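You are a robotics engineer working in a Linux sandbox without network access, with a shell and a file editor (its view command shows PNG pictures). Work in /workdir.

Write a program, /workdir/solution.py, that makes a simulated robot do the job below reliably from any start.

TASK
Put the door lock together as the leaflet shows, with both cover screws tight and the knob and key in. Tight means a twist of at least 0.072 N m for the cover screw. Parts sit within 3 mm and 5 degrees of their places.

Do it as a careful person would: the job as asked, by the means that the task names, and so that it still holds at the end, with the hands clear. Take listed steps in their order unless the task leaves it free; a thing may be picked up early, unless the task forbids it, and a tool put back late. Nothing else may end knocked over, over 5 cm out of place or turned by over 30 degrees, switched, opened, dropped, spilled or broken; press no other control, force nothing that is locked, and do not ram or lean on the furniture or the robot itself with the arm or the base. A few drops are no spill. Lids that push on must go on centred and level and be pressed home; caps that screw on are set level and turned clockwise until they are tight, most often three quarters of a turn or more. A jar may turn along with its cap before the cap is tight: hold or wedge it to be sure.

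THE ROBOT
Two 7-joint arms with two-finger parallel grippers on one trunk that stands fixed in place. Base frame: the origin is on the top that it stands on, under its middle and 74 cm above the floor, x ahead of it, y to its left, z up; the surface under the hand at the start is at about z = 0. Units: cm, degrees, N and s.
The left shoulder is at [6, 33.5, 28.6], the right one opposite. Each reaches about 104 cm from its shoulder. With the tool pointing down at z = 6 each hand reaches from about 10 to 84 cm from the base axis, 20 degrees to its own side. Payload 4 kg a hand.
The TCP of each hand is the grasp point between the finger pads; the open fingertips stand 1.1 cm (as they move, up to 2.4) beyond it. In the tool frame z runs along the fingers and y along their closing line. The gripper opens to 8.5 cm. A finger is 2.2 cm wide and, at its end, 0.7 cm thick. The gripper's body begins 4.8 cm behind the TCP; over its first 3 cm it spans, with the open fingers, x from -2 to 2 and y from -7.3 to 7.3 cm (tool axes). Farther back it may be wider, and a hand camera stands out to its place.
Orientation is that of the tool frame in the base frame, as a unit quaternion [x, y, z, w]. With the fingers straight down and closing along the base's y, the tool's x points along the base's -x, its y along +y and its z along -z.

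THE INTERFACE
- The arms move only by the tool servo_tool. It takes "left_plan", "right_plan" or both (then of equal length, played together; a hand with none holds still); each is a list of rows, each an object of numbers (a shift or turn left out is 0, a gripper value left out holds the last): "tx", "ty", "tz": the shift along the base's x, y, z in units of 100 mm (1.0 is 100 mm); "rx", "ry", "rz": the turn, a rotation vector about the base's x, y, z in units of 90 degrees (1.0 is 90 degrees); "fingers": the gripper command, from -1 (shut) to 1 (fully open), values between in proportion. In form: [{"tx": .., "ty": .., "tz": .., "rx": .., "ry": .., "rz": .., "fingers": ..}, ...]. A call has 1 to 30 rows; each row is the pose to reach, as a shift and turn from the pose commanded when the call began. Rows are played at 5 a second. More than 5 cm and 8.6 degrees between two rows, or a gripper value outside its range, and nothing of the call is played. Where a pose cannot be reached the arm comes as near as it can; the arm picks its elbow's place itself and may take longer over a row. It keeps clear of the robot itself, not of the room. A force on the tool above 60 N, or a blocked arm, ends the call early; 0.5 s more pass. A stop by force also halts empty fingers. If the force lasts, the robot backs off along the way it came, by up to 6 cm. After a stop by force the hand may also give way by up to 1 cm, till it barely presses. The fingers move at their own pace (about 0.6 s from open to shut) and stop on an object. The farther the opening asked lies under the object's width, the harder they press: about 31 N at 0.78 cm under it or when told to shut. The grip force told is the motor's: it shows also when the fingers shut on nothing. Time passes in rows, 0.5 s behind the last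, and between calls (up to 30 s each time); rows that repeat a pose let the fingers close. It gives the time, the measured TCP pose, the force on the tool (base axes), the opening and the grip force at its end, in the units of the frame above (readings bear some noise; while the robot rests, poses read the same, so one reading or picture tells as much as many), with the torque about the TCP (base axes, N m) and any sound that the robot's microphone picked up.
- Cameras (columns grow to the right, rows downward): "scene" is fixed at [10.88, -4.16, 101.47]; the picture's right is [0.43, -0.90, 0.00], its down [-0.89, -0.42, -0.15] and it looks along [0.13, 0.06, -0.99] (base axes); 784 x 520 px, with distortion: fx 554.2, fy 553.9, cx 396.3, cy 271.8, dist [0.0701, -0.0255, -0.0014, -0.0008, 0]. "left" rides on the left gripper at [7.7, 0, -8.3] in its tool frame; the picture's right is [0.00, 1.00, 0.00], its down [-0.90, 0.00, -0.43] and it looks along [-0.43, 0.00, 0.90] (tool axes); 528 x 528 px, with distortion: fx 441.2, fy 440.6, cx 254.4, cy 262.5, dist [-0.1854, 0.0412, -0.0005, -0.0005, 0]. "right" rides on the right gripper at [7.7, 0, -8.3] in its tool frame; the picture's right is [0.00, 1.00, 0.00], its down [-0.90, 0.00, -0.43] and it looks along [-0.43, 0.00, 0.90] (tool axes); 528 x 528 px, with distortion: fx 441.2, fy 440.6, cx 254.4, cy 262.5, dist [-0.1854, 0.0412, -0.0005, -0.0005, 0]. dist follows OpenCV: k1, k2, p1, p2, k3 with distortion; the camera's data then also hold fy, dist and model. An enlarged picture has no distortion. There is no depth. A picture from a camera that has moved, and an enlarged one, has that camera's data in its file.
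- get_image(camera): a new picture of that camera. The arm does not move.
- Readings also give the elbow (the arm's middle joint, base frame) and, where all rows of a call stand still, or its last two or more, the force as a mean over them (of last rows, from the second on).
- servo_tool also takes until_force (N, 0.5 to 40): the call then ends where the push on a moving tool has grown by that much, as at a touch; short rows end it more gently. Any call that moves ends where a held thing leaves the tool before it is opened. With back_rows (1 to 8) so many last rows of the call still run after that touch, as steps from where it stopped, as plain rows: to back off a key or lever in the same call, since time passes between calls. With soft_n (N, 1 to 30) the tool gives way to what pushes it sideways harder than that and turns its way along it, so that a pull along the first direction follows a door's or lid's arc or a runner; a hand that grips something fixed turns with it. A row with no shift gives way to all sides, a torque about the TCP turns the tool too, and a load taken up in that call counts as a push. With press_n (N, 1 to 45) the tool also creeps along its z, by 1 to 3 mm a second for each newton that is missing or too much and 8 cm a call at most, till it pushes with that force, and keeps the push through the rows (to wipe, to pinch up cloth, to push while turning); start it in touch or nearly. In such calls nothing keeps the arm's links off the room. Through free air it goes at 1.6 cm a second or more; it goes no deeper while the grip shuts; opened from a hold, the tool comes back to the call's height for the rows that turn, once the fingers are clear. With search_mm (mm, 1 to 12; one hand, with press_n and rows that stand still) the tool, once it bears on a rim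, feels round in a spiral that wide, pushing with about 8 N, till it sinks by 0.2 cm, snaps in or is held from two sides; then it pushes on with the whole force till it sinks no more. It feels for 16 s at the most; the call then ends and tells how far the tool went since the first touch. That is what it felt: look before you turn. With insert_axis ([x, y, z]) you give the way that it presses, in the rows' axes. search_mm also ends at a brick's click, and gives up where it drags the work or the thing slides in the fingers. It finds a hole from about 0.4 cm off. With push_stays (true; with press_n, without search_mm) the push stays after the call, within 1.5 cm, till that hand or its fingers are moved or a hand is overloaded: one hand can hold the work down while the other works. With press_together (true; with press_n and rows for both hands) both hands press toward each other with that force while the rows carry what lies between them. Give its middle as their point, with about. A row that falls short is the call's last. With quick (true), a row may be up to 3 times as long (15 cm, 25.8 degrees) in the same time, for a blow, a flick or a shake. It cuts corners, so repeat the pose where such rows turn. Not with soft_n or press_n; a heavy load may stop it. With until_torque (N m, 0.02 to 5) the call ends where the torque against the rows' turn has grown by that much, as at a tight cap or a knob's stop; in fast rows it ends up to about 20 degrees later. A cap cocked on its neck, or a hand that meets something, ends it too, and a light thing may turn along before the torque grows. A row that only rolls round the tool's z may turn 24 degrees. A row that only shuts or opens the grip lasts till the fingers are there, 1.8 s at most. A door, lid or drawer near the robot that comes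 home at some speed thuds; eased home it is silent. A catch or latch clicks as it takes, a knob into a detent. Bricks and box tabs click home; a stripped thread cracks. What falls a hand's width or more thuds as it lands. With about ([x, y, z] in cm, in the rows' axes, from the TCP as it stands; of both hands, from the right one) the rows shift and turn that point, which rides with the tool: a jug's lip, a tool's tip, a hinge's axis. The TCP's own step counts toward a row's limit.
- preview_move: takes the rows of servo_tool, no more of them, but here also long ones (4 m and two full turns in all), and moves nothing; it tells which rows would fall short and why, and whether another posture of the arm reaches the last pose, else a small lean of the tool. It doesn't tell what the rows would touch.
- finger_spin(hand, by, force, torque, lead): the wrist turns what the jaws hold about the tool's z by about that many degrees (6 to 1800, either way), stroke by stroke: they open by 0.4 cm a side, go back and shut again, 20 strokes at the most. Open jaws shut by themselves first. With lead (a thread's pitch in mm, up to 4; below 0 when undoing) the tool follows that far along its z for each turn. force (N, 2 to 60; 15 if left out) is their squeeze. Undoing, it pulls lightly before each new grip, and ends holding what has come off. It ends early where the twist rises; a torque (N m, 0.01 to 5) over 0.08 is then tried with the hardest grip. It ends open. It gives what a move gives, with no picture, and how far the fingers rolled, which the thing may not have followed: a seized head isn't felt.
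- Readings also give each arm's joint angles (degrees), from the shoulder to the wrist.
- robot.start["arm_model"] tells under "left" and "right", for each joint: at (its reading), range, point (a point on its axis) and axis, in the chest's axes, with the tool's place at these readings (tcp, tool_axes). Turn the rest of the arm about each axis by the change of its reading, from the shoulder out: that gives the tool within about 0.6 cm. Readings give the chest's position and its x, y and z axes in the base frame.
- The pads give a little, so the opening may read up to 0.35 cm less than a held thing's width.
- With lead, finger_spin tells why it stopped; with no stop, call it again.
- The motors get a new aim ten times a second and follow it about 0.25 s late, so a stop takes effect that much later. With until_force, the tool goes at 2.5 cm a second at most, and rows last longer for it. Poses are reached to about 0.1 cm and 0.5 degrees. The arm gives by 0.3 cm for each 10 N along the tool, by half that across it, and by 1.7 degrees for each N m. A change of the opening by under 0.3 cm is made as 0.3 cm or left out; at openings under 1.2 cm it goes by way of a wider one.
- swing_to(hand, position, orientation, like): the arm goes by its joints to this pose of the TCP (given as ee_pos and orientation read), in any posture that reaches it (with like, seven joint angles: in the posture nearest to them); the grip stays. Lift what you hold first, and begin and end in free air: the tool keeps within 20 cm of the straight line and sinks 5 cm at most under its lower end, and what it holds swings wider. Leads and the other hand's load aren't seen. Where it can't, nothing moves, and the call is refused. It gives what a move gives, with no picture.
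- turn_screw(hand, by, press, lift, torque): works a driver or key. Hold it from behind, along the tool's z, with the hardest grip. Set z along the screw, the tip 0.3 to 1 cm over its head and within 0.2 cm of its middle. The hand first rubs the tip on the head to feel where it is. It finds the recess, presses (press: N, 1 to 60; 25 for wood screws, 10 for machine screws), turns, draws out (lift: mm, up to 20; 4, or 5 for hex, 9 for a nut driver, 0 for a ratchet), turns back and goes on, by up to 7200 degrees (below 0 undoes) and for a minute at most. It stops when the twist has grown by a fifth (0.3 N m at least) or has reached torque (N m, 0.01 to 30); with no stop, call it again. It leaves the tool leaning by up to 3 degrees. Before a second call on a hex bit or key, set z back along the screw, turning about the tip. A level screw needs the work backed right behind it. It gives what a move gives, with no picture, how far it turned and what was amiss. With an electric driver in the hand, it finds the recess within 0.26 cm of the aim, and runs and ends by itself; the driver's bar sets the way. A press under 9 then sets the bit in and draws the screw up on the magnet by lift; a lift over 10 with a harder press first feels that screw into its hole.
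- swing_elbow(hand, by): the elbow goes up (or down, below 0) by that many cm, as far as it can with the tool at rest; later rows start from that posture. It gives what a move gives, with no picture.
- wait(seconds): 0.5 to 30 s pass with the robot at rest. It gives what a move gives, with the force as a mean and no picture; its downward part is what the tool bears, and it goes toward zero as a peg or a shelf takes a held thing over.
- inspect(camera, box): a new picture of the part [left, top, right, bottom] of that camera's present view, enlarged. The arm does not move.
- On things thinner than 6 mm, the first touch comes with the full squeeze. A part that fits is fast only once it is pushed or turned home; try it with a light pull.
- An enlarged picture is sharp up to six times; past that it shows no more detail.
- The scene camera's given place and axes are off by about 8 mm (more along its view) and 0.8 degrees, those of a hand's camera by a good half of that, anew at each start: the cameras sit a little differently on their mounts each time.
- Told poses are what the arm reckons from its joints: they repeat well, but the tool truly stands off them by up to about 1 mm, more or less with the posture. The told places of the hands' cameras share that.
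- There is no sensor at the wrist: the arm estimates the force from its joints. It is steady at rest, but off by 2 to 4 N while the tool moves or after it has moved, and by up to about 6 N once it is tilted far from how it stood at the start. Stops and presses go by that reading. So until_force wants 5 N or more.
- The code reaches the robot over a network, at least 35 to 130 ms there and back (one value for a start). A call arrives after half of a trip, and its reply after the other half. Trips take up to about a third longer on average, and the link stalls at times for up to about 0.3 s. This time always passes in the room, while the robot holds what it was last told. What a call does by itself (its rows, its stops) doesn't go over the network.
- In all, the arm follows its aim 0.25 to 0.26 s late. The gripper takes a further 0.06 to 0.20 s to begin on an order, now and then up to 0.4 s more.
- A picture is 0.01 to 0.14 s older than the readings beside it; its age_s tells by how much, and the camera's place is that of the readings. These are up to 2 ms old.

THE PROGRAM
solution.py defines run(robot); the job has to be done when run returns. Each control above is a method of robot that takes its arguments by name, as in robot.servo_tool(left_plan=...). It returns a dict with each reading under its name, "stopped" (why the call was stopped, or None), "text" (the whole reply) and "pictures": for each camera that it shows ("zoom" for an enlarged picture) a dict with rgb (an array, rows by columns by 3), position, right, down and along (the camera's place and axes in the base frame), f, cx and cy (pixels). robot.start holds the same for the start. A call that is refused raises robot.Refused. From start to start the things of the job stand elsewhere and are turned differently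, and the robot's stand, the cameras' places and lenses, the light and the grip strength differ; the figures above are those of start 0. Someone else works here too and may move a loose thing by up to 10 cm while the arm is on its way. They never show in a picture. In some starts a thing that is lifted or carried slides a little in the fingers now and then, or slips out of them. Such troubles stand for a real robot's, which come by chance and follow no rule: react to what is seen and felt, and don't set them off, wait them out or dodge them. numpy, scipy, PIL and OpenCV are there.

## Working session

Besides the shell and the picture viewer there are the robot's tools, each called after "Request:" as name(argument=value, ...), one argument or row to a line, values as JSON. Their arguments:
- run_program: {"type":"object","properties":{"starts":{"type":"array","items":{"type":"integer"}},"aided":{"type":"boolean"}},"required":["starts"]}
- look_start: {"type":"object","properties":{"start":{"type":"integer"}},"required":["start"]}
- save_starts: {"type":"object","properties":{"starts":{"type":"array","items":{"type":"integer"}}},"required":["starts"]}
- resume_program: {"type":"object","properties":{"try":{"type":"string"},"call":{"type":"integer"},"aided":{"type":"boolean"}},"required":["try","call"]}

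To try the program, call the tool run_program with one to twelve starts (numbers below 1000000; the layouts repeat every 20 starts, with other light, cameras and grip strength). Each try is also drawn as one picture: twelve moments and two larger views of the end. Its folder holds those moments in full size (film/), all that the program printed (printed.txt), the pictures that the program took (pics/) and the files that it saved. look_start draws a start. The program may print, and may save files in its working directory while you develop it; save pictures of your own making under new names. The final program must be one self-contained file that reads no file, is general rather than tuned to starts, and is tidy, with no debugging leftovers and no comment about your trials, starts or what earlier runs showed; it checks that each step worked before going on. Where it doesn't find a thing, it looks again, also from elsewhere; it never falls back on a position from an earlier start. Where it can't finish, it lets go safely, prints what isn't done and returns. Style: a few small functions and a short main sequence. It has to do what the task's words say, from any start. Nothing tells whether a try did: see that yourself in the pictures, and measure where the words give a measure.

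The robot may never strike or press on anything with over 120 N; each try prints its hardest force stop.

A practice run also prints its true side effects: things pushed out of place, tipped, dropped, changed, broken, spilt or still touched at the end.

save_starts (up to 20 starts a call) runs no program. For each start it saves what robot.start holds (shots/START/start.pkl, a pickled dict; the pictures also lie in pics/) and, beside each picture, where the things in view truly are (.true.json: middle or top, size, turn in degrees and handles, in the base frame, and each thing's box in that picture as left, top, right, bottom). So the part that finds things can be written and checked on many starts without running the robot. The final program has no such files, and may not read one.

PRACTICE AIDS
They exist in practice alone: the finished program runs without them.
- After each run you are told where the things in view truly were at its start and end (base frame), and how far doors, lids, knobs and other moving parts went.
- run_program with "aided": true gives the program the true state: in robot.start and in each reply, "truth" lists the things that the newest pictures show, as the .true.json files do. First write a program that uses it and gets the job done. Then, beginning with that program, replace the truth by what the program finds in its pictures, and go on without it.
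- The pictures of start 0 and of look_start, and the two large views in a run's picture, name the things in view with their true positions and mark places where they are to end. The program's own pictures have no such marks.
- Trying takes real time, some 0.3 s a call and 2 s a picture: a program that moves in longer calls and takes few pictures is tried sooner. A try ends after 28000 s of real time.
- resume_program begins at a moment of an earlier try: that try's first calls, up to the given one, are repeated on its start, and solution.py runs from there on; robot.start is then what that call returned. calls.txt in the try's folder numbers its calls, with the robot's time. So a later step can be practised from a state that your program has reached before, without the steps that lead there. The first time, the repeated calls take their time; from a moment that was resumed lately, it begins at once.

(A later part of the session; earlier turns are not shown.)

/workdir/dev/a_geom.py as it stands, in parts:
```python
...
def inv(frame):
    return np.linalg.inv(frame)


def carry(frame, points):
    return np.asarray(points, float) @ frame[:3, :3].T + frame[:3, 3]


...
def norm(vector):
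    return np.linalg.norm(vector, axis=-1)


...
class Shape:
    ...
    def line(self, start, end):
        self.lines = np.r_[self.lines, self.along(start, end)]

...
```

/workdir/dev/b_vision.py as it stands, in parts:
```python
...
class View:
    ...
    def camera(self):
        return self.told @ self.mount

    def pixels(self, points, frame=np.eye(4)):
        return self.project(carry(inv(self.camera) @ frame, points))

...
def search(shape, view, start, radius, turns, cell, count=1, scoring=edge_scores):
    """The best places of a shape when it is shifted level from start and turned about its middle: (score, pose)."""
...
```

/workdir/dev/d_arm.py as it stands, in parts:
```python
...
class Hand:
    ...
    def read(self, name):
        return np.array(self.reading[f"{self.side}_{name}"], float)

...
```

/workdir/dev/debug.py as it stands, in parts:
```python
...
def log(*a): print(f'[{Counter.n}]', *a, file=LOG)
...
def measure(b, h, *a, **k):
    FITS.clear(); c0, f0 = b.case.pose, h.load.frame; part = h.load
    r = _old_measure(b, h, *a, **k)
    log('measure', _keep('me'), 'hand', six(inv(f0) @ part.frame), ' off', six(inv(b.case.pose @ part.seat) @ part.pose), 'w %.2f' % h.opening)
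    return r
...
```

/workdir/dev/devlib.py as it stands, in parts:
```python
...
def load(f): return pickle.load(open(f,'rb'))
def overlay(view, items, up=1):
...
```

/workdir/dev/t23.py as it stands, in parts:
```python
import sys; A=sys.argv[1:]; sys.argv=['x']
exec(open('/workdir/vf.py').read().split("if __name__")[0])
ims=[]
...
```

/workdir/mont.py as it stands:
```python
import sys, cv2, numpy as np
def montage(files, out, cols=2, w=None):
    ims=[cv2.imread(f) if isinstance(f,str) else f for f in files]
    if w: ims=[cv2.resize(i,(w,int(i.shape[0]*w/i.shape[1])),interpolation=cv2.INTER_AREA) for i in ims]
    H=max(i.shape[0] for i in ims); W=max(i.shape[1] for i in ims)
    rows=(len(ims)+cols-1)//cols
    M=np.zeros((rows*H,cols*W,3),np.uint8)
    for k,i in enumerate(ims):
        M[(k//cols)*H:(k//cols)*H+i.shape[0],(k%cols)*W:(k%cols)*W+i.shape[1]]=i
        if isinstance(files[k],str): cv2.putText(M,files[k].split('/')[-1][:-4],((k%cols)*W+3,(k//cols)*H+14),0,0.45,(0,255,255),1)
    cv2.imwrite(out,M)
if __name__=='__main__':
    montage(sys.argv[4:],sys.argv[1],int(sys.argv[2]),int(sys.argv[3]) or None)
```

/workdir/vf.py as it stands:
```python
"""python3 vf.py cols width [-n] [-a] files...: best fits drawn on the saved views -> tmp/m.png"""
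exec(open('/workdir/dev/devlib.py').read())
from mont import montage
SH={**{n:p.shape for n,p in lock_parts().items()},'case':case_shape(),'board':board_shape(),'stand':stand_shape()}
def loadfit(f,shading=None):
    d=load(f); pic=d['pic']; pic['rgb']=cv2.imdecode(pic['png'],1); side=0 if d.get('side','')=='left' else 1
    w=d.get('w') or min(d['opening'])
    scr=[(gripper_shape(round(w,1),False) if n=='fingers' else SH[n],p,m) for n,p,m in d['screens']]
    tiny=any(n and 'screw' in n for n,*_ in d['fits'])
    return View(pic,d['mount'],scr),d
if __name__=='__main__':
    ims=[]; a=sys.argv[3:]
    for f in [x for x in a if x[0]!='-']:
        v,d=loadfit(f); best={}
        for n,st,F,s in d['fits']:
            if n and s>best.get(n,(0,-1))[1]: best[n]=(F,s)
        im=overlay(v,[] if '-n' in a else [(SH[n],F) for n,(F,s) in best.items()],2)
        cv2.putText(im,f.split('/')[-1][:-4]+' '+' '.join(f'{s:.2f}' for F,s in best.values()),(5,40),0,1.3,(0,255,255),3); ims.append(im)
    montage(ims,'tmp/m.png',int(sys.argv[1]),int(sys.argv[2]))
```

View /workdir/tmp/m.png

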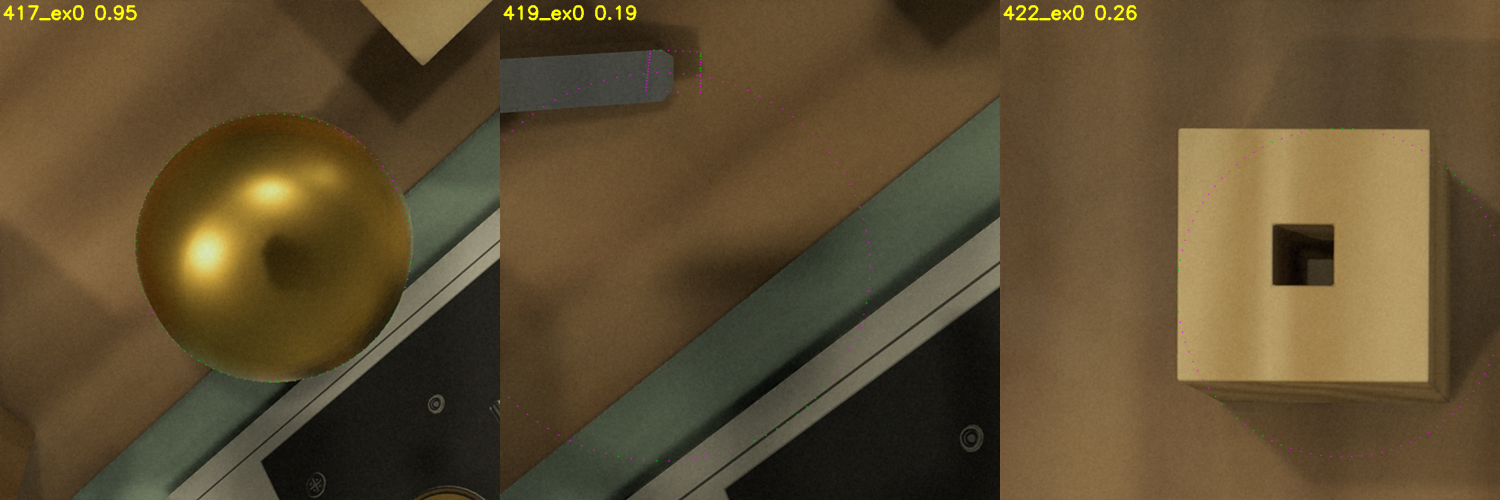

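```bash
cd /workdir && sed -n '/===== screw1/,$p' runs/033_start4/log.txt | grep -v ' reg ' | cut -c1-170 | head -24; echo;  sed -n '/===== cover/,$p' runs/033_start7/log.txt | grep -v -e ' reg ' -e 'was asked' | cut -c1-150 | head -70
```

```text
[365] ===== screw1 t 682.7
[365] PLAN screw 2 6.52 -25.22 0.21 | 52.9 70.0 -60.1 -> [-7.1 23. ] left hold 2 [ -4.1 -30.    3.8   5. ]
[369]   REFUSED swing_to it found no way there; nothing moved
[372]   STOP servo_tool stopped in row 6 (left hand): the force on the tool passed its limit at 83 N (the readings
[372] travel l [ 35.7 -37.5  10.3] err 15.39 15.9 [67 55 -8 42 34 70 91] drift 7
[373] examine screw 2 l 0.00 0.00 6.52 -25.22 0.21 | 52.9 70.0 -60.1 NO
[373] pick False w [3.81, 1.31]
[380] examine screw 2 r 0.67 0.67 6.58 -25.29 0.21 | 54.0 69.5 -61.3 0.74
[380] PLAN screw 2 6.58 -25.29 0.21 | 54.0 69.5 -61.3 -> [-7.1 23. ] left hold 2 [ -5.6 -30.    3.8   4.5]
[383]   REFUSED swing_to it found no way there; nothing moved
[386] travel l [ 35.8 -37.6  10.3] err 11.53 13.8 [ 66  65 -12  41  40  72  89] drift 12
[387] examine screw 2 l 0.00 0.00 6.58 -25.29 0.21 | 54.0 69.5 -61.3 NO
[387] pick False w [3.81, 1.31]
[423] examine screw 2 l 0.38 0.38 17.53 56.98 0.21 | -59.6 66.5 67.8 NO
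[429] examine screw 2 r 0.72 0.72 6.41 -25.29 0.21 | 52.5 70.3 -59.7 0.78
[429] PLAN screw 2 6.41 -25.29 0.21 | 52.5 70.3 -59.7 -> [-7.1 23. ] left hold 2 [ -3.5 -30.    3.8   5.3]
[432]   REFUSED swing_to it found no way there; nothing moved
[435] travel l [ 35.6 -37.6  10.3] err 14.38 16.9 [ 65  64 -10  42  37  74  88] drift 9
[436] examine screw 2 l 0.00 0.00 6.41 -25.29 0.21 | 52.5 70.3 -59.7 NO
[436] pick False w [3.78, 1.31]
[443] examine screw 2 r 0.71 0.71 6.55 -25.33 0.21 | 52.5 70.3 -59.6 0.78
[443] PLAN screw 2 6.55 -25.33 0.21 | 52.5 70.3 -59.6 -> [-7.1 23. ] left hold 2 [ -3.4 -30.    3.8   5.5]
[446]   REFUSED swing_to it found no way there; nothing moved
[449] travel l [ 35.8 -37.6  10.3] err 13.52 16.2 [66 65 -7 41 35 73 88] drift 7

[310] ===== cover t 566.2
[310] PLAN screw 1 12.87 9.27 0.21 | 85.6 46.8 -97.3 -> [12.1 23. ] left hold 2 [127.5   0.    2.8   4.6]
[314] examine screw 1 l 0.00 0.00 12.87 9.27 0.21 | 85.6 46.8 -97.3 NO
[314] pick False w [2.75, 3.8]
[319] examine screw 1 l 0.59 0.59 13.18 9.13 0.22 | 80.6 51.4 -91.5 0.73
[319] PLAN screw 1 13.18 9.13 0.22 | 80.6 51.4 -91.5 -> [12.1 23. ] left hold 2 [135.3   0.    2.8   4.6]
[322] examine screw 1 l 0.00 0.00 13.18 9.13 0.22 | 80.6 51.4 -91.5 NO
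[322] pick False w [2.75, 3.8]
[327] examine screw 1 l 0.69 0.69 13.18 9.19 0.22 | 84.1 48.2 -95.5 0.78
[327] PLAN screw 1 13.18 9.19 0.22 | 84.1 48.2 -95.5 -> [12.1 23. ] left hold 2 [129.9   0.    2.8   4.6]
[330] examine screw 1 l 0.00 0.00 13.18 9.19 0.22 | 84.1 48.2 -95.5 NO
[330] pick False w [2.75, 3.8]
[335] examine screw 1 l 0.66 0.66 13.26 9.16 0.22 | 82.5 49.7 -93.6 0.77
[335] PLAN screw 1 13.26 9.16 0.22 | 82.5 49.7 -93.6 -> [12.1 23. ] left hold 2 [132.4   0.    2.8   4.6]
[338] examine screw 1 l 0.00 0.00 13.26 9.16 0.22 | 82.5 49.7 -93.6 NO
[338] pick False w [2.75, 3.8]
[343] examine screw 1 l 0.58 0.58 13.11 9.27 0.22 | 84.8 47.6 -96.3 0.73
[343] PLAN screw 1 13.11 9.27 0.22 | 84.8 47.6 -96.3 -> [12.1 23. ] left hold 2 [128.8   0.    2.8   4.6]
[346] examine screw 1 l 0.00 0.00 13.11 9.27 0.22 | 84.8 47.6 -96.3 NO
[346] pick False w [2.75, 3.8]
[351] examine screw 1 l 0.60 0.60 13.07 9.32 0.22 | 83.0 49.3 -94.2 0.74
[351] PLAN screw 1 13.07 9.32 0.22 | 83.0 49.3 -94.2 -> [-7.1 23. ] right hold 1 [-93.4 -20.    2.1   4.6]
[355] examine screw 1 r 0.76 0.76 13.10 9.22 0.22 | 83.9 48.4 -95.3 0.77
[357] examine screw 1 r 0.86 0.86 13.10 9.19 0.22 | 83.9 48.4 -95.3 0.81
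[359] creep 2.01 False left [-0.03 -0.08  0.24] F [-0.4  2.4  2.1]
[360] shut 0.96 40.1
[360] pick True w [2.75, 0.96]
[363] creep 1.46 True left [0.08 0.   0.08] F [-0.8 -0.8  1. ]
[365] PLAN screw 1 -7.02 23.00 0.24 | -0.0 82.7 -0.4 -> [0.  4.5] right hold 0 [-0.  50.   2.5  1.7]
[367]   REFUSED swing_to it found no way there; nothing moved
[369] examine screw 1 r 0.57 0.57 -6.93 22.97 0.24 | -3.0 82.7 3.0 0.72
[371] examine screw 1 r 0.63 0.63 -6.91 23.04 0.24 | -2.1 82.7 2.0 0.77
[373] creep 2.06 True left [0.03 0.03 0.2 ] F [ 0.5 -1.1  4.3]
[374] shut 0.87 39.4
[374] pick True w [2.75, 0.87]
[377] measure 0.80 0.79 hand -0.01 0.07 -0.06 | 0.6 -0.7 0.4  off 0.01 0.15 2.97 | 0.7 -0.9 -19.5 w 0.87
[380] measure 0.50 (20: 0.74) 0.41 hand 0.47 0.09 -0.16 | 0.4 -0.1 0.3  off 0.49 -0.14 1.48 | 0.4 -0.1 -19.7 w 0.87
[382] creep 0.88 False left [0.01 0.03 0.65] F [0.5 0.1 1. ]
[383] creep -0.30 True left [ 0.04 -0.04 -0.06] F [1.  1.4 0.9]
[384] creep 0.94 False left [ 0.05 -0.01  0.68] F [1.1 1.6 2.5]
[385] creep -0.30 True left [-0.1  -0.04 -0.01] F [0.3 1.4 0.6]
[386] creep 0.97 False left [0.02 0.   0.68] F [0.2 1.3 1.4]
[387] creep -0.30 True left [-0.07  0.03  0.04] F [-0.1  1.5  2. ]
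[388] creep 1.02 False left [-0.05  0.02  0.71] F [-0.4  1.5  2.5]
[389] creep -0.30 True left [ 0.01 -0.09  0.  ] F [0.3 1.8 0.9]
[390] creep 1.01 False left [-0.   -0.03  0.7 ] F [-0.5  1.6  1.9]
[391] creep -0.30 True left [0.07 0.01 0.01] F [1.1 1.  1.1]
[392] creep 1.01 False left [0.03 0.06 0.69] F [1.3 0.2 2. ]
[393] creep -0.30 True left [-0.02 -0.02 -0.04] F [2.  0.2 1.2]
[394] creep 0.95 False left [-0.02  0.    0.7 ] F [0.9 2.  2.1]
[395] creep -0.30 True left [ 0.02 -0.01  0.  ] F [0.1 0.8 0.7]
[396] creep 1.00 False left [ 0.05 -0.02  0.71] F [-1.2  1.1  1.8]
[397] creep -0.30 True left [-0.01 -0.02  0.01] F [-0.2  0.9  0.3]
[398] creep 1.02 False left [-0.02  0.02  0.68] F [-0.5  1.3  0.5]
[400] measure 0.79 0.80 hand 0.02 -0.00 0.02 | 0.3 -0.3 0.2  off -0.14 -0.03 1.38 | 0.2 -0.1 -19.5 w 0.87
[404] measure 0.60 0.79 hand -0.05 -0.00 -0.03 | -0.0 -0.2 -0.0  off -0.03 -0.03 3.14 | -0.3 -0.2 -20.2 w 0.87
[407] measure 0.78 0.81 hand 0.03 -0.03 0.04 | -0.0 -0.0 -0.0  off 0.08 -0.01 1.65 | 0.2 -0.3 -20.2 w 0.87
[409] creep 0.96 False left [-0.05  0.05  0.66] F [0.7 2.2 1.7]
[410] creep -0.30 True left [ 0.07 -0.07 -0.09] F [0.3 0.1 1.5]
[411] creep 0.92 False left [-0.03 -0.03  0.7 ] F [0.4 0.  2. ]
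[412] creep -0.30 True left [ 0.01 -0.03 -0.06] F [-0.2  0.6  0.5]
[413] creep 0.94 False left [0.02 0.03 0.71] F [0.1 2.3 0.9]
[414] creep -0.30 True left [ 0.08 -0.01  0.01] F [-0.8  1.   1.3]
[415] creep 1.02 False left [-0.05 -0.04  0.7 ] F [0.6 1.6 0.6]
[416] creep -0.30 True left [0.11 0.02 0.02] F [0.5 1.6 1.2]
[417] creep 1.02 False left [ 0.03 -0.02  0.72] F [0.6 1.6 0.7]
[418] creep -0.30 True left [ 0.06  0.02 -0.03] F [-1.2  1.7  1.6]
[419] creep 0.99 False left [-0.02  0.08  0.71] F [-1.1  1.5  2.5]
[420] creep -0.30 True left [ 0.01 -0.05  0.01] F [-0.1  2.1  1. ]
[421] creep 1.02 False left [ 0.02 -0.01  0.7 ] F [-0.3  1.1  1.8]
```

```bash
cd /workdir && ls runs/033_start7/fits | grep -E '^(4[0-9][0-9])' | tr '\n' ' '; python3 vf.py 3 520 runs/033_start7/fits/400_me1.pkl runs/033_start7/fits/407_me1.pkl runs/033_start7/fits/400_me0.pkl 2>&1 | tail -1; grep -A1 -E '^\[(376|379|399|403|406)\]' runs/033_start7/log.txt | cut -c1-150
```

```text
400_me0.pkl 403_rg0.pkl 404_me0.pkl 406_rg0.pkl 407_me0.pkl 426_rg0.pkl 427_me0.pkl 430_rg0.pkl 431_me0.pkl 433_rg0.pkl 434_me0.pkl 453_rg0.pkl 454_me0.pkl 457_rg0.pkl 458_me0.pkl 460_rg0.pkl 461_me0.pkl 472_rg0.pkl 473_me0.pkl 476_rg0.pkl 477_me0.pkl 479_rg0.pkl 480_me0.pkl 499_rg0.pkl FileNotFoundError: [Errno 2] No such file or directory: 'runs/033_start7/fits/400_me1.pkl'
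[376]  reg 0.44 0.76 -0.08 -0.05 -0.11 | 0.0 0.0 -0.1
[377] measure 0.80 0.79 hand -0.01 0.07 -0.06 | 0.6 -0.7 0.4  off 0.01 0.15 2.97 | 0.7 -0.9 -19.5 w 0.87
[379]  reg 0.68 0.68 -0.01 0.03 0.01 | 0.0 0.0 -0.0
[380] measure 0.50 (20: 0.74) 0.41 hand 0.47 0.09 -0.16 | 0.4 -0.1 0.3  off 0.49 -0.14 1.48 | 0.4 -0.1 -19.7 w 0.87
--
[399]  reg 0.66 0.66 0.01 -0.01 0.00 | -0.0 0.0 0.0
[400] measure 0.79 0.80 hand 0.02 -0.00 0.02 | 0.3 -0.3 0.2  off -0.14 -0.03 1.38 | 0.2 -0.1 -19.5 w 0.87
[403]  reg 0.75 0.75 -0.02 0.01 -0.02 | -0.0 0.0 -0.1
[404] measure 0.60 0.79 hand -0.05 -0.00 -0.03 | -0.0 -0.2 -0.0  off -0.03 -0.03 3.14 | -0.3 -0.2 -20.2 w 0.87
[406]  reg 0.67 0.67 0.00 -0.01 0.02 | 0.0 0.0 0.0
[407] measure 0.78 0.81 hand 0.03 -0.03 0.04 | -0.0 -0.0 -0.0  off 0.08 -0.01 1.65 | 0.2 -0.3 -20.2 w 0.87
```

```bash
cd /workdir && python3 vf.py 3 520 runs/033_start7/fits/{400_me0,404_me0,407_me0,399_rg0,406_rg0,434_me0}.pkl 2>&1 | tail -1
```

```text
(no output)
```

View /workdir/tmp/m.png

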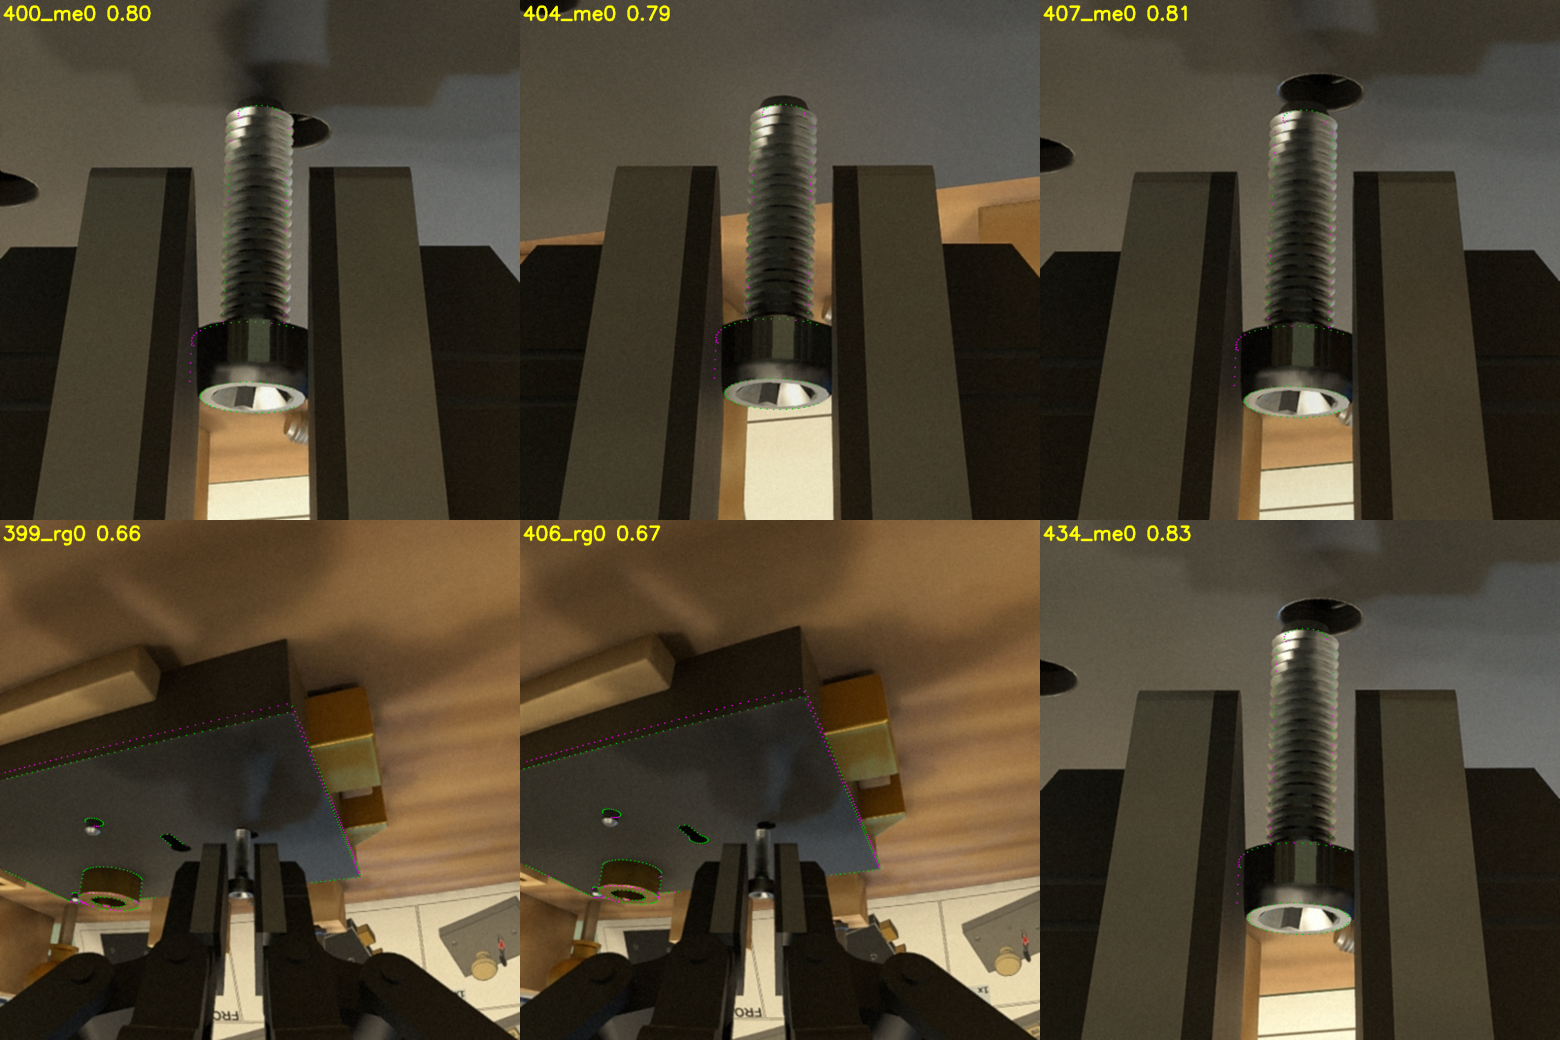

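```bash
cd /workdir && cat dev/devlib.py | head -60; python3 - <<'E'
import json,glob
for f in sorted(glob.glob('shots/*/pics/*scene.true.json'))[:3]:
    for t in json.load(open(f)) if isinstance(json.load(open(f)),list) else json.load(open(f))['things']:
        if t['name'] in('cover screw','door knob','door key','latch follower') : print({k:v for k,v in t.items() if k!='box'})
E
```

```text
import pickle, sys; sys.path.append("/workdir")
for f in ['a_geom','b_vision','c_shapes','dims']: exec(compile(open(f'/workdir/dev/{f}.py').read(),f,'exec'))
def load(f): return pickle.load(open(f,'rb'))
def overlay(view, items, up=1):
    im=cv2.cvtColor(view.rgb,cv2.COLOR_RGB2BGR)
    if up!=1: im=cv2.resize(im,None,fx=up,fy=up,interpolation=cv2.INTER_CUBIC)
    for shape,frame in items:
        p,at,n,_=view.edges(shape,frame)
        off,w=view.nearest_edges(at,n,max(1.5,0.03*view.scale(frame[:3,3])))
        ok=(w>0.2)&(np.abs(off)<max(0.04*view.scale(frame[:3,3]),1.0))
        for a,o in zip(at,ok):
            cv2.circle(im,tuple(np.round(((a+.5)*up-.5)*16).astype(int)),14,(0,200,0) if o else (255,0,255),-1,cv2.LINE_AA,4)
    return im
class Fixed(Shape):
    counts=None; rec=None
    def __init__(s,sp,h=1.0): super().__init__(sp); s.k=0; s.fast=Fixed.counts is not None
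    def count(s,l):
        if Fixed.counts is None: n=super().count(l); Fixed.rec.append(n); return n
        s.k+=1; return Fixed.counts[s.k-1]
    def solid(s,c):
        if not s.fast: super().solid(c)
def fit_dims(build, d, free, groups, mounts, fit_mount, reaches, doubt=(1,1,0.05,0.05,0.05,5), vd=0.03, dd=0.2):
    """groups: list of [views(list of (view,mountkey,stopkey)), frame]"""
    d=dict(d); d0=dict(d)
    stops=sorted({s for g in groups for _,_,s in g[0]}); mk=sorted(mounts)
    nd,ng=len(free),len(groups)
    sig=np.r_[[dd]*nd, np.tile(doubt,ng), np.tile([.5,.5,.5,.5,.5,.5] if fit_mount else [1e-5]*6,len(mk)), np.tile([vd]*3+[vd*2]*3,len(stops))]
    x=np.zeros(len(sig))
    def place(x,gi,v,m,s):
        o=nd+6*ng; a=o+6*mk.index(m); b=o+6*len(mk)+6*stops.index(s)
        return inv(v.told@mounts[m]@motion(x[a:a+6])@motion(x[b:b+6]))@groups[gi][1]@motion(x[nd+6*gi:nd+6*gi+6])
    for reach in reaches:
        d={**d0,**{k:d0[k]+x[i] for i,k in enumerate(free)}}
        Fixed.counts=None; Fixed.rec=[]; sh=build(d,Fixed); Fixed.counts=Fixed.rec
        alt=[build({**d,k:d[k]+1e-3},Fixed) for k in free]
        A=np.diag(sig**-2.0); b=-x/sig**2; res=[]
        for gi,g in enumerate(groups):
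            for v,m,s in g[0]:
                P=place(x,gi,v,m,s); v.mount=inv(v.told)@groups[gi][1]@motion(x[nd+6*gi:nd+6*gi+6])@inv(P)
                pts,at,nr,keep=v.edges(sh,v.camera@P)
                if not len(pts): continue
                sc=v.scale((v.camera@P)[:3,3]); span=max(reach*sc,1.5)
                off,w=v.nearest_edges(at,nr,span)
                J=np.zeros((len(x),len(pts))); eye=inv(P)[:3,3]
                for i,a in enumerate(alt): J[i]=((v.project(carry(P,a.all_edges(eye)[0][keep]))-at)*nr).sum(1)/1e-3
                o=nd+6*ng
                for i in [*range(nd+6*gi,nd+6*gi+6),*range(o+6*mk.index(m),o+6*mk.index(m)+6),*range(o+6*len(mk)+6*stops.index(s),o+6*len(mk)+6*stops.index(s)+6)]:
                    y=x.copy(); y[i]+=1e-3; J[i]=((v.project(carry(place(y,gi,v,m,s),pts))-at)*nr).sum(1)/1e-3
                W=w/(1+(off/(0.35*span))**2)**2/max(.5*span,1)**2
                A+=(J*W)@J.T; b+=(J*W)@off; res.append(np.median(np.abs(off[w>.3])) if (w>.3).any() else 0)
        x+=np.linalg.solve(A,b)
    sd=np.sqrt(np.diag(np.linalg.inv(A)))
    d={**d0,**{k:d0[k]+x[i] for i,k in enumerate(free)}}
    print(' '.join(f'{k}={d[k]:.3f}({sd[i]*1000:.0f})' for i,k in enumerate(free)))
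    o=nd+6*ng
    for gi,g in enumerate(groups): g[1]=g[1]@motion(x[nd+6*gi:nd+6*gi+6]); print('pose',np.round(as_six(g[1]),3))
    if fit_mount:
        for i,m in enumerate(mk): mounts[m]=mounts[m]@motion(x[o+6*i:o+6*i+6]); print(m,np.round(as_six(mounts[m]),3),np.round(sd[o+6*i:o+6*i+6],3))

    print('median res',np.round(res,2))
{'name': 'latch follower', 'centre': [42.3, 14.5, 2.2], 'size': [1.9, 2.4, 2.4], 'yaw': -79.0, 'tilt': 0, 'foot_top_z': [1.0, 3.5]}
{'name': 'door knob', 'centre': [47.5, -11.0, 5.1], 'size': [4.8, 4.8, 7.6], 'yaw': -90.0, 'tilt': 0, 'foot_top_z': [1.3, 8.9]}
{'name': 'door key', 'centre': [47.7, -2.5, 4.8], 'size': [0.9, 2.5, 7.3], 'yaw': -90.0, 'tilt': 0, 'foot_top_z': [1.2, 8.5]}
{'name': 'cover screw', 'centre': [41.4, -15.6, 1.3], 'size': [0.9, 0.9, 2.2], 'yaw': 35.0, 'tilt': 82, 'foot_top_z': [0.6, 2.0]}
{'name': 'cover screw', 'centre': [45.8, -21.2, 1.3], 'size': [0.9, 0.9, 2.2], 'yaw': 51.0, 'tilt': 82, 'foot_top_z': [0.6, 2.0]}
{'name': 'latch follower', 'centre': [39.1, 15.2, 2.2], 'size': [1.9, 2.4, 2.4], 'yaw': -91.0, 'tilt': 0, 'foot_top_z': [1.0, 3.5]}
{'name': 'door knob', 'centre': [42.5, -11.0, 5.1], 'size': [4.8, 4.8, 7.6], 'yaw': -90.0, 'tilt': 0, 'foot_top_z': [1.3, 8.9]}
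{'name': 'door key', 'centre': [42.7, -2.5, 4.8], 'size': [0.9, 2.5, 7.3], 'yaw': -90.0, 'tilt': 0, 'foot_top_z': [1.2, 8.5]}
{'name': 'cover screw', 'centre': [44.0, -20.7, 1.3], 'size': [0.9, 0.9, 2.2], 'yaw': -30.0, 'tilt': 82, 'foot_top_z': [0.6, 2.0]}
{'name': 'cover screw', 'centre': [34.6, 5.0, 1.3], 'size': [0.9, 0.9, 2.2], 'yaw': -85.0, 'tilt': 82, 'foot_top_z': [0.6, 2.0]}
{'name': 'latch follower', 'centre': [40.0, 28.8, 2.2], 'size': [1.9, 2.4, 2.4], 'yaw': -150.0, 'tilt': 0, 'foot_top_z': [1.0, 3.5]}
{'name': 'door knob', 'centre': [45.0, -26.6, 4.8], 'size': [4.8, 4.8, 7.6], 'yaw': 92.0, 'tilt': 0, 'foot_top_z': [1.0, 8.6]}
{'name': 'door key', 'centre': [47.7, -7.5, 4.8], 'size': [0.9, 2.5, 7.3], 'yaw': -90.0, 'tilt': 0, 'foot_top_z': [1.2, 8.5]}
{'name': 'cover screw', 'centre': [40.3, -32.5, 1.3], 'size': [0.9, 0.9, 2.2], 'yaw': -132.0, 'tilt': 82, 'foot_top_z': [0.6, 2.0]}
{'name': 'cover screw', 'centre': [40.6, -37.3, 1.3], 'size': [0.9, 0.9, 2.2], 'yaw': -60.0, 'tilt': 82, 'foot_top_z': [0.6, 2.0]}
```

```bash
cd /workdir && cat > dev/t26.py <<'E'
exec(open('/workdir/vf.py').read().split("if __name__")[0])
# rectified side view of a held screw: sample the plane through the axis that faces the camera
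ims=[]
for f in sys.argv[1:]:
    v,d=loadfit(f); n,st,F,s=max(d['fits'],key=lambda x:x[3])
    eye=carry(inv(F),v.camera[:3,3]); side=np.cross((0,0,1),eye); side/=norm(side)
    S=330; u=np.arange(-.7,.7,1/S); z=np.arange(2.5,-.45,-1/S)
    P=u[None,:,None]*side+z[:,None,None]*np.array([0,0,1.])
    im=cv2.remap(v.rgb,v.pixels(P,F).astype(np.float32),None,cv2.INTER_CUBIC)
    im=np.uint8(255*(im/255.)**.55)[...,::-1].copy()
    for k in np.arange(-.4,2.5,.2): 
        y=int((2.5-k)*S); cv2.line(im,(0,y),(30,y),(0,255,255),1); cv2.putText(im,f'{k:.1f}',(32,y+4),0,.45,(0,255,255),1)
    for k in np.arange(-.6,.61,.1): x=int((k+.7)*S); cv2.line(im,(x,int(1.5*S)),(x,int(1.5*S)+12),(0,0,255),1)
    print(f,round(s,2),'elev',np.degrees(np.arctan2(eye[2]-1,norm(eye[:2]))).round(1),'dist',norm(eye).round(2)); ims.append(im)
cv2.imwrite('tmp/m.png',np.hstack(ims))
E
grep -H -E 'measure.*w 0\.8' runs/033_start{8,9}/log.txt | cut -c1-150 | awk 'NR%3==1' | head -8; python3 dev/t26.py runs/033_start7/fits/{377_me0,404_me0}.pkl
```

```text
runs/033_start8/log.txt:[251] measure 0.84 0.85 hand 0.04 -0.07 0.01 | -0.5 -1.1 -0.3  off -0.00 -0.26 2.89 | -1.0 -1.0 -40.7 w 0.88
runs/033_start8/log.txt:[318] measure 0.71 0.72 hand -0.00 0.03 0.02 | -0.1 0.5 -0.1  off -0.07 -0.06 3.00 | 0.1 0.6 -60.1 w 0.88
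runs/033_start9/log.txt:[273] measure 0.53 (20: 0.87) 0.47 hand -0.09 0.00 -0.13 | 1.6 -1.9 1.3  off -0.00 0.02 2.70 | -0.2 -3.3 -78.7 w 0.87
runs/033_start9/log.txt:[293] measure 0.79 0.84 hand 0.03 -0.03 0.03 | -0.2 -0.7 -0.1  off -0.00 0.15 0.76 | -0.6 -0.4 -80.3 w 0.87
runs/033_start9/log.txt:[345] measure 0.83 0.83 hand -0.02 0.01 -0.00 | 0.3 -0.4 0.2  off -0.07 -0.10 1.48 | 0.7 0.4 159.9 w 0.87
runs/033_start9/log.txt:[370] measure 0.86 0.84 hand -0.04 -0.02 -0.01 | 0.0 -0.1 0.0  off 0.17 0.20 0.75 | 0.1 0.0 159.7 w 0.87
runs/033_start7/fits/377_me0.pkl 0.8 elev 21.5 dist 13.93
runs/033_start7/fits/404_me0.pkl 0.79 elev 21.9 dist 14.45
```

```bash
cd /workdir && python3 dev/t26.py runs/033_start7/fits/377_me0.pkl runs/033_start8/fits/251_me0.pkl runs/033_start9/fits/345_me0.pkl
```

```text
runs/033_start7/fits/377_me0.pkl 0.8 elev 21.5 dist 13.93
runs/033_start8/fits/251_me0.pkl 0.85 elev 24.1 dist 14.97
runs/033_start9/fits/345_me0.pkl 0.83 elev 23.1 dist 13.72
```

View /workdir/tmp/m.png

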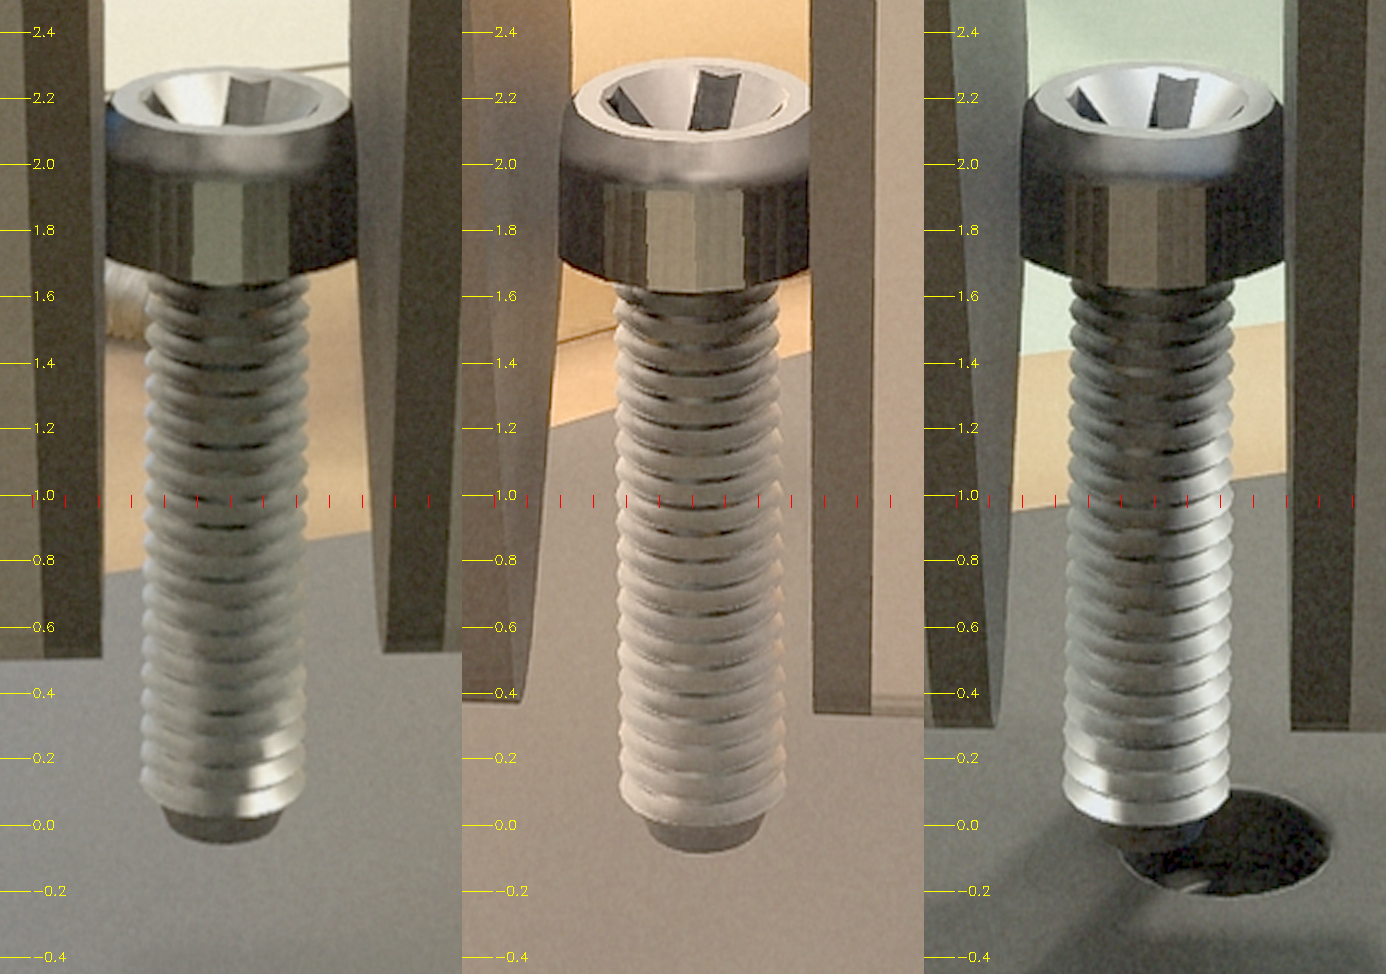

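```bash
cd /workdir && python3 - <<'E'
import glob,re,numpy as np
for f in sorted(glob.glob('runs/030_*/log.txt')+glob.glob('runs/033_*/log.txt')):
    part=''; out=[]
    for l in open(f):
        m=re.search(r'PLAN (\w+ ?\w*?) -?\d+\.\d',l)
        if m: part=m[1]
        m=re.search(r'\[(\d+)\] measure.*hand (.*)  off',l)
        if m:
            v=np.array(m[2].replace('|','').split(),float)
            if np.linalg.norm(v[:3])>.4 or np.linalg.norm(v[3:])>4: out.append(f'{m[1]}:{part}({np.linalg.norm(v[:3]):.1f},{np.linalg.norm(v[3:]):.0f})')
        if 'DROPPED' in l: out.append(l.split()[0]+'DROP')
    print(f[5:16],' '.join(out))
E
sed -n '/===== lever2/,/===== lever3/p' runs/033_start7/log.txt | grep -v -e ' reg ' -e 'was asked' | cut -c1-150 | head -30
```

```text
030_start0/ 
030_start1/ 309:screw 2(0.3,8) 332:screw 2(0.2,6)
030_start2/ 
030_start3/ 
030_start4/ 
030_start5/ 224:cover(0.3,4) 267:screw 1(0.4,5)
030_start7/ [77]DROP [97]DROP
030_start8/ 231:cover(0.3,4)
033_start10 
033_start2/ [117]DROP
033_start4/ 250:cover(0.3,5) 254:cover(0.1,5) 281:cover(0.3,5)
033_start5/ 
033_start6/ 
033_start7/ [149]DROP [167]DROP 380:screw 1(0.5,1)
033_start8/ 
033_start9/ 
[139] ===== lever2 t 236.2
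[139] PLAN lever 3 -8.00 31.05 0.80 | 0.0 -0.0 0.0 -> [-2.4  0. ] right hold 0 [270.2   0.    3.8   1.1]
[143] examine lever 3 r 0.97 (3: 0.97) 0.97 -7.80 31.03 0.90 | 0.0 -0.0 -0.2 0.97
[145] examine lever 3 r 0.96 (3: 0.96) 0.96 -7.82 31.06 0.88 | 0.0 -0.0 -0.2 0.96
[147] creep 1.07 True left [ 0.06 -0.06  0.02] F [0.3 0.2 0.4]
[148] shut 2.2 39.7
[148] pick True w [2.67, 2.2]
[149]   STOP servo_tool stopped in row 7 (right hand): the held thing left the tool; the commanded pose is now the
[149] DROPPED lever 3 -3.38 19.14 3.46 | 0.3 0.1 0.3 w 0.0 None
[157] examine lever 3 l 1.00 (3: 1.00) 1.00 -3.32 22.58 0.14 | -0.0 -0.0 1.3 1.00
[157] PLAN lever 3 -3.32 22.58 0.14 | -0.0 -0.0 1.3 -> [-2.4  0. ] right hold 1 [271.7   0.    3.8   1.4]
[161] examine lever 3 r 0.95 (3: 0.95) 0.95 -3.29 22.59 0.08 | 0.0 -0.0 1.3 0.95
[163] examine lever 3 r 0.94 (3: 0.94) 0.94 -3.29 22.60 0.07 | 0.0 -0.0 1.3 0.94
[165] creep 1.26 True left [0.03 0.02 0.08] F [-1.1 -0.5  3.7]
[166] shut 2.2 40.2
[166] pick True w [2.67, 2.2]
[167]   STOP servo_tool stopped in row 10 (right hand): the held thing left the tool; the commanded pose is now th
[167] DROPPED lever 3 -1.94 2.90 3.94 | 0.4 0.1 0.5 w 0.0 None
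[172] examine lever 3 r 0.64 (66: 0.74) 0.64 0.64 7.26 0.01 | 0.0 -0.0 1.1 0.64
[173] examine lever 3 r 0.31 (66: 0.47) 0.28 7.46 15.65 0.01 | -0.0 -0.0 121.9 NO
[174] examine lever 3 r 0.51 (33: 0.95) 0.00 0.63 8.05 0.00 | -0.0 -0.0 89.8 NO
[174] PLAN lever 3 0.64 7.26 0.01 | 0.0 -0.0 1.1 -> NONE
[178] examine lever 3 l 0.58 (33: 1.00) 0.41 0.55 7.72 1.98 | -30.1 2.5 -0.6 1.00
[178] PLAN lever 3 0.55 7.72 1.98 | -30.1 2.5 -0.6 -> [-2.4  0. ] left hold 0 [ 89.1 -30.    3.8   1.4]
[181] examine lever 3 l 0.44 (3: 0.99) 0.33 0.61 7.76 2.28 | -31.0 0.1 0.3 0.99
[183] examine lever 3 l 0.46 (3: 0.99) 0.48 0.65 7.73 2.31 | -31.0 0.0 0.3 0.99
[185] creep 2.75 True left [-0.05  0.01  0.05] F [1.1 0.7 1.4]
[186] shut 2.2 39.8
[186] pick True w [2.2, 3.8]
[189] measure 0.67 0.90 hand -0.15 0.09 0.03 | 0.4 3.2 -1.0  off -0.15 0.07 3.03 | 0.3 3.3 -0.8 w 2.20
```

```bash
cd /workdir && sed -n '/===== screw1/,$p' runs/033_start6/log.txt | grep -v -e ' reg ' -e 'was asked' -e creep | cut -c1-150 | head -50
```

```text
[395] ===== screw1 t 646.8
[395] PLAN screw 2 -10.63 17.91 0.21 | -60.3 66.1 68.5 -> [-7.1 23. ] right hold 0 [265.2   0.    2.5   3.3]
[399] examine screw 2 r 0.08 0.18 -10.63 17.91 0.21 | -60.3 66.1 68.5 NO
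[399] pick False w [3.87, 2.56]
[406] examine screw 2 l 0.05 0.05 -13.27 28.18 0.23 | -67.7 61.3 77.0 NO
[407] examine screw 2 l 0.09 0.09 -13.39 29.28 0.23 | -67.7 61.3 77.0 NO
[408] examine screw 2 l 0.08 0.00 -13.28 27.05 0.22 | 68.2 61.1 -77.4 NO
[420] examine screw 2 r 0.61 0.61 13.56 -16.97 0.22 | -27.4 79.3 31.2 0.73
[420] PLAN screw 2 13.56 -16.97 0.22 | -27.4 79.3 31.2 -> [-7.1 23. ] right hold 1 [243.6   0.    2.8   3.7]
[423] examine screw 2 r 0.80 0.80 13.70 -16.95 0.22 | -27.7 79.2 31.5 0.80
[425] examine screw 2 r 0.89 0.89 13.75 -16.94 0.22 | -27.6 79.3 31.4 0.83
[428] shut 0.88 42.8
[428] pick True w [3.87, 0.88]
[433] PLAN screw 2 -7.13 22.99 0.20 | 0.1 82.3 0.1 -> [-3.  -5.8] right hold 0 [ 0.4 50.   2.5  1.6]
[435]   REFUSED swing_to it found no way there; nothing moved
[438] examine screw 2 r 0.50 0.68 -6.97 22.12 0.20 | -17.1 81.0 19.7 0.78
[440] examine screw 2 r 0.67 0.67 -6.98 22.20 0.20 | -16.1 81.2 18.5 0.78
[445] pick False w [3.87, 2.48]
[445] PLAN screw 2 -6.98 22.20 0.20 | -16.1 81.2 18.5 -> [-7.1 23. ] right hold 1 [177.9   0.    2.8   4.5]
[449] examine screw 2 r 0.87 0.87 -7.03 22.09 0.20 | -17.1 81.0 19.7 0.87
[451] examine screw 2 r 0.85 0.85 -7.01 22.14 0.20 | -16.3 81.1 18.8 0.84
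[454] shut 0.91 42.9
[454] pick True w [3.87, 0.91]
[458] PLAN screw 2 -7.05 22.92 0.21 | -0.3 82.7 0.3 -> [-3.  -5.8] right hold 0 [ 0.8 50.   2.5  1.6]
[460]   REFUSED swing_to it found no way there; nothing moved
[462] travel r [29.5 16.2 10.2] err 0.10 0.5 [ 30  82 -64  43  18  99 113] drift 63
[463] examine screw 2 r 0.44 0.65 -7.10 23.52 0.21 | 13.4 82.0 -15.2 0.75
[465] examine screw 2 r 0.68 0.68 -7.06 23.51 0.21 | 13.7 81.9 -15.6 0.80
[468] shut 0.88 43.3
[468] pick True w [3.87, 0.88]
[471] measure 0.79 0.80 hand 0.04 -0.10 -0.02 | -0.6 -1.8 -0.4  off -0.20 -0.15 2.79 | -1.2 -1.4 -60.5 w 0.88
[474] measure 0.82 0.85 hand 0.01 0.01 -0.00 | 0.1 -0.2 0.0  off -0.04 0.03 1.33 | -0.1 -0.4 -59.9 w 0.88
[494] measure 0.83 0.84 hand -0.01 0.00 -0.01 | 0.0 -0.1 0.0  off -0.13 0.05 1.30 | -0.1 -0.0 -60.1 w 0.88
[498] measure 0.90 0.90 hand 0.04 -0.02 0.03 | -0.4 -0.1 -0.2  off 0.03 -0.06 2.89 | -0.5 0.2 -60.0 w 0.88
[501] measure 0.89 0.89 hand 0.03 -0.00 0.02 | -0.2 0.0 -0.1  off -0.05 -0.02 1.34 | -0.1 0.3 -60.1 w 0.88
[521] measure 0.80 0.92 hand -0.03 -0.05 0.01 | -0.1 0.5 -0.0  off -0.16 0.33 0.70 | 0.3 0.4 -60.1 w 0.88
[525] measure 0.85 0.90 hand -0.00 0.03 -0.03 | -0.2 -0.6 -0.1  off -0.02 -0.03 2.87 | -0.8 -0.5 -60.2 w 0.88
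[528] measure 0.87 0.86 hand -0.01 -0.01 0.01 | -0.4 0.3 -0.2  off 0.05 -0.01 1.33 | -0.4 0.4 -59.9 w 0.88
[548] measure 0.90 0.89 hand -0.03 0.01 0.00 | 0.1 0.2 0.0  off -0.12 0.16 1.07 | 0.4 0.2 -59.9 w 0.88
[552] examine screw 2 r 0.12 (8: 0.23) 0.12 -3.12 -5.64 1.18 | 0.1 -0.1 -59.9 NO
[557] examine screw 2 r 0.36 (8: 0.36) 0.24 -3.12 -5.64 1.18 | 0.1 -0.1 -59.9 NO
[595] examine screw 2 r 0.29 0.29 25.40 -51.38 0.19 | 60.5 66.0 -68.4 NO
[595] unfinished screw2 Unfinished('the screw 2 was not found')
```

```bash
cd /workdir && cat > dev/t27.py <<'E'
exec(open('/workdir/vf.py').read().split("if __name__")[0])
ims=[]
for f in sys.argv[1:]:
    v,d=loadfit(f); n,st,F,s=max(d['fits'],key=lambda x:x[3])
    cov=[p for n_,p,m in d['screens'] if n_=='cover'][0]; v.screens=[]
    im=overlay(v,[(SH[n],F),(SH['cover'],cov)],2); cv2.putText(im,f[-11:-4],(5,40),0,1.3,(0,255,255),3); ims.append(im)
montage(ims,'tmp/m.png',3,520)
E
python3 dev/t27.py runs/033_start6/fits/{494,501,521,528,548}_me0.pkl runs/033_start9/fits/370_me0.pkl; sed -n '/^\[501\]/,/^\[521\]/p' runs/033_start6/log.txt | grep 'creep [01]' | cut -c1-100;  sed -n '/^\[528\]/,/^\[548\]/p' runs/033_start6/log.txt | grep 'creep [01]' | cut -c1-100
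```

```text
[503] creep 0.64 False left [0.06 0.08 0.58] F [ 0.8 -0.3  3.7]
[505] creep 0.86 False left [-0.01  0.02  0.66] F [0.2 1.  3.4]
[507] creep 0.91 False left [-0.04  0.04  0.66] F [ 1.4 -0.7  2. ]
[509] creep 0.96 False left [-0.03 -0.02  0.64] F [-0.6  1.2  1.5]
[511] creep 0.88 False left [0.01 0.02 0.63] F [-0.8  0.5  1.9]
[513] creep 0.91 False left [ 0.01 -0.03  0.38] F [0.1 0.6 3.4]
[515] creep 0.69 False left [0.01 0.05 0.62] F [0.7 0.5 2.3]
[517] creep 0.88 False left [-0.02  0.01  0.41] F [1.4 1.5 1.8]
[519] creep 0.63 True left [ 0.01  0.08 -0.  ] F [1.1 0.6 2.3]
[530] creep 0.58 False left [0.01 0.02 0.56] F [0.7 0.5 2.1]
[532] creep 0.88 False left [-0.05 -0.07  0.6 ] F [1.  2.1 2. ]
[534] creep 0.87 False left [0.04 0.01 0.63] F [0.9 1.  1.8]
[536] creep 0.93 False left [-0.02 -0.02  0.61] F [1.1 0.9 2.6]
[538] creep 0.92 False left [-0.09  0.03  0.62] F [ 0.4 -0.1  2.3]
[540] creep 0.86 False left [-0.03  0.02  0.37] F [1.3 0.2 1.7]
[542] creep 0.61 False left [ 0.05 -0.01  0.61] F [1.2 0.7 2.3]
[544] creep 0.90 False left [-0.03  0.04  0.36] F [1.1 1.2 2.3]
[546] creep 0.60 False left [-0.05 -0.01  0.37] F [1.4 1.7 2.2]
```

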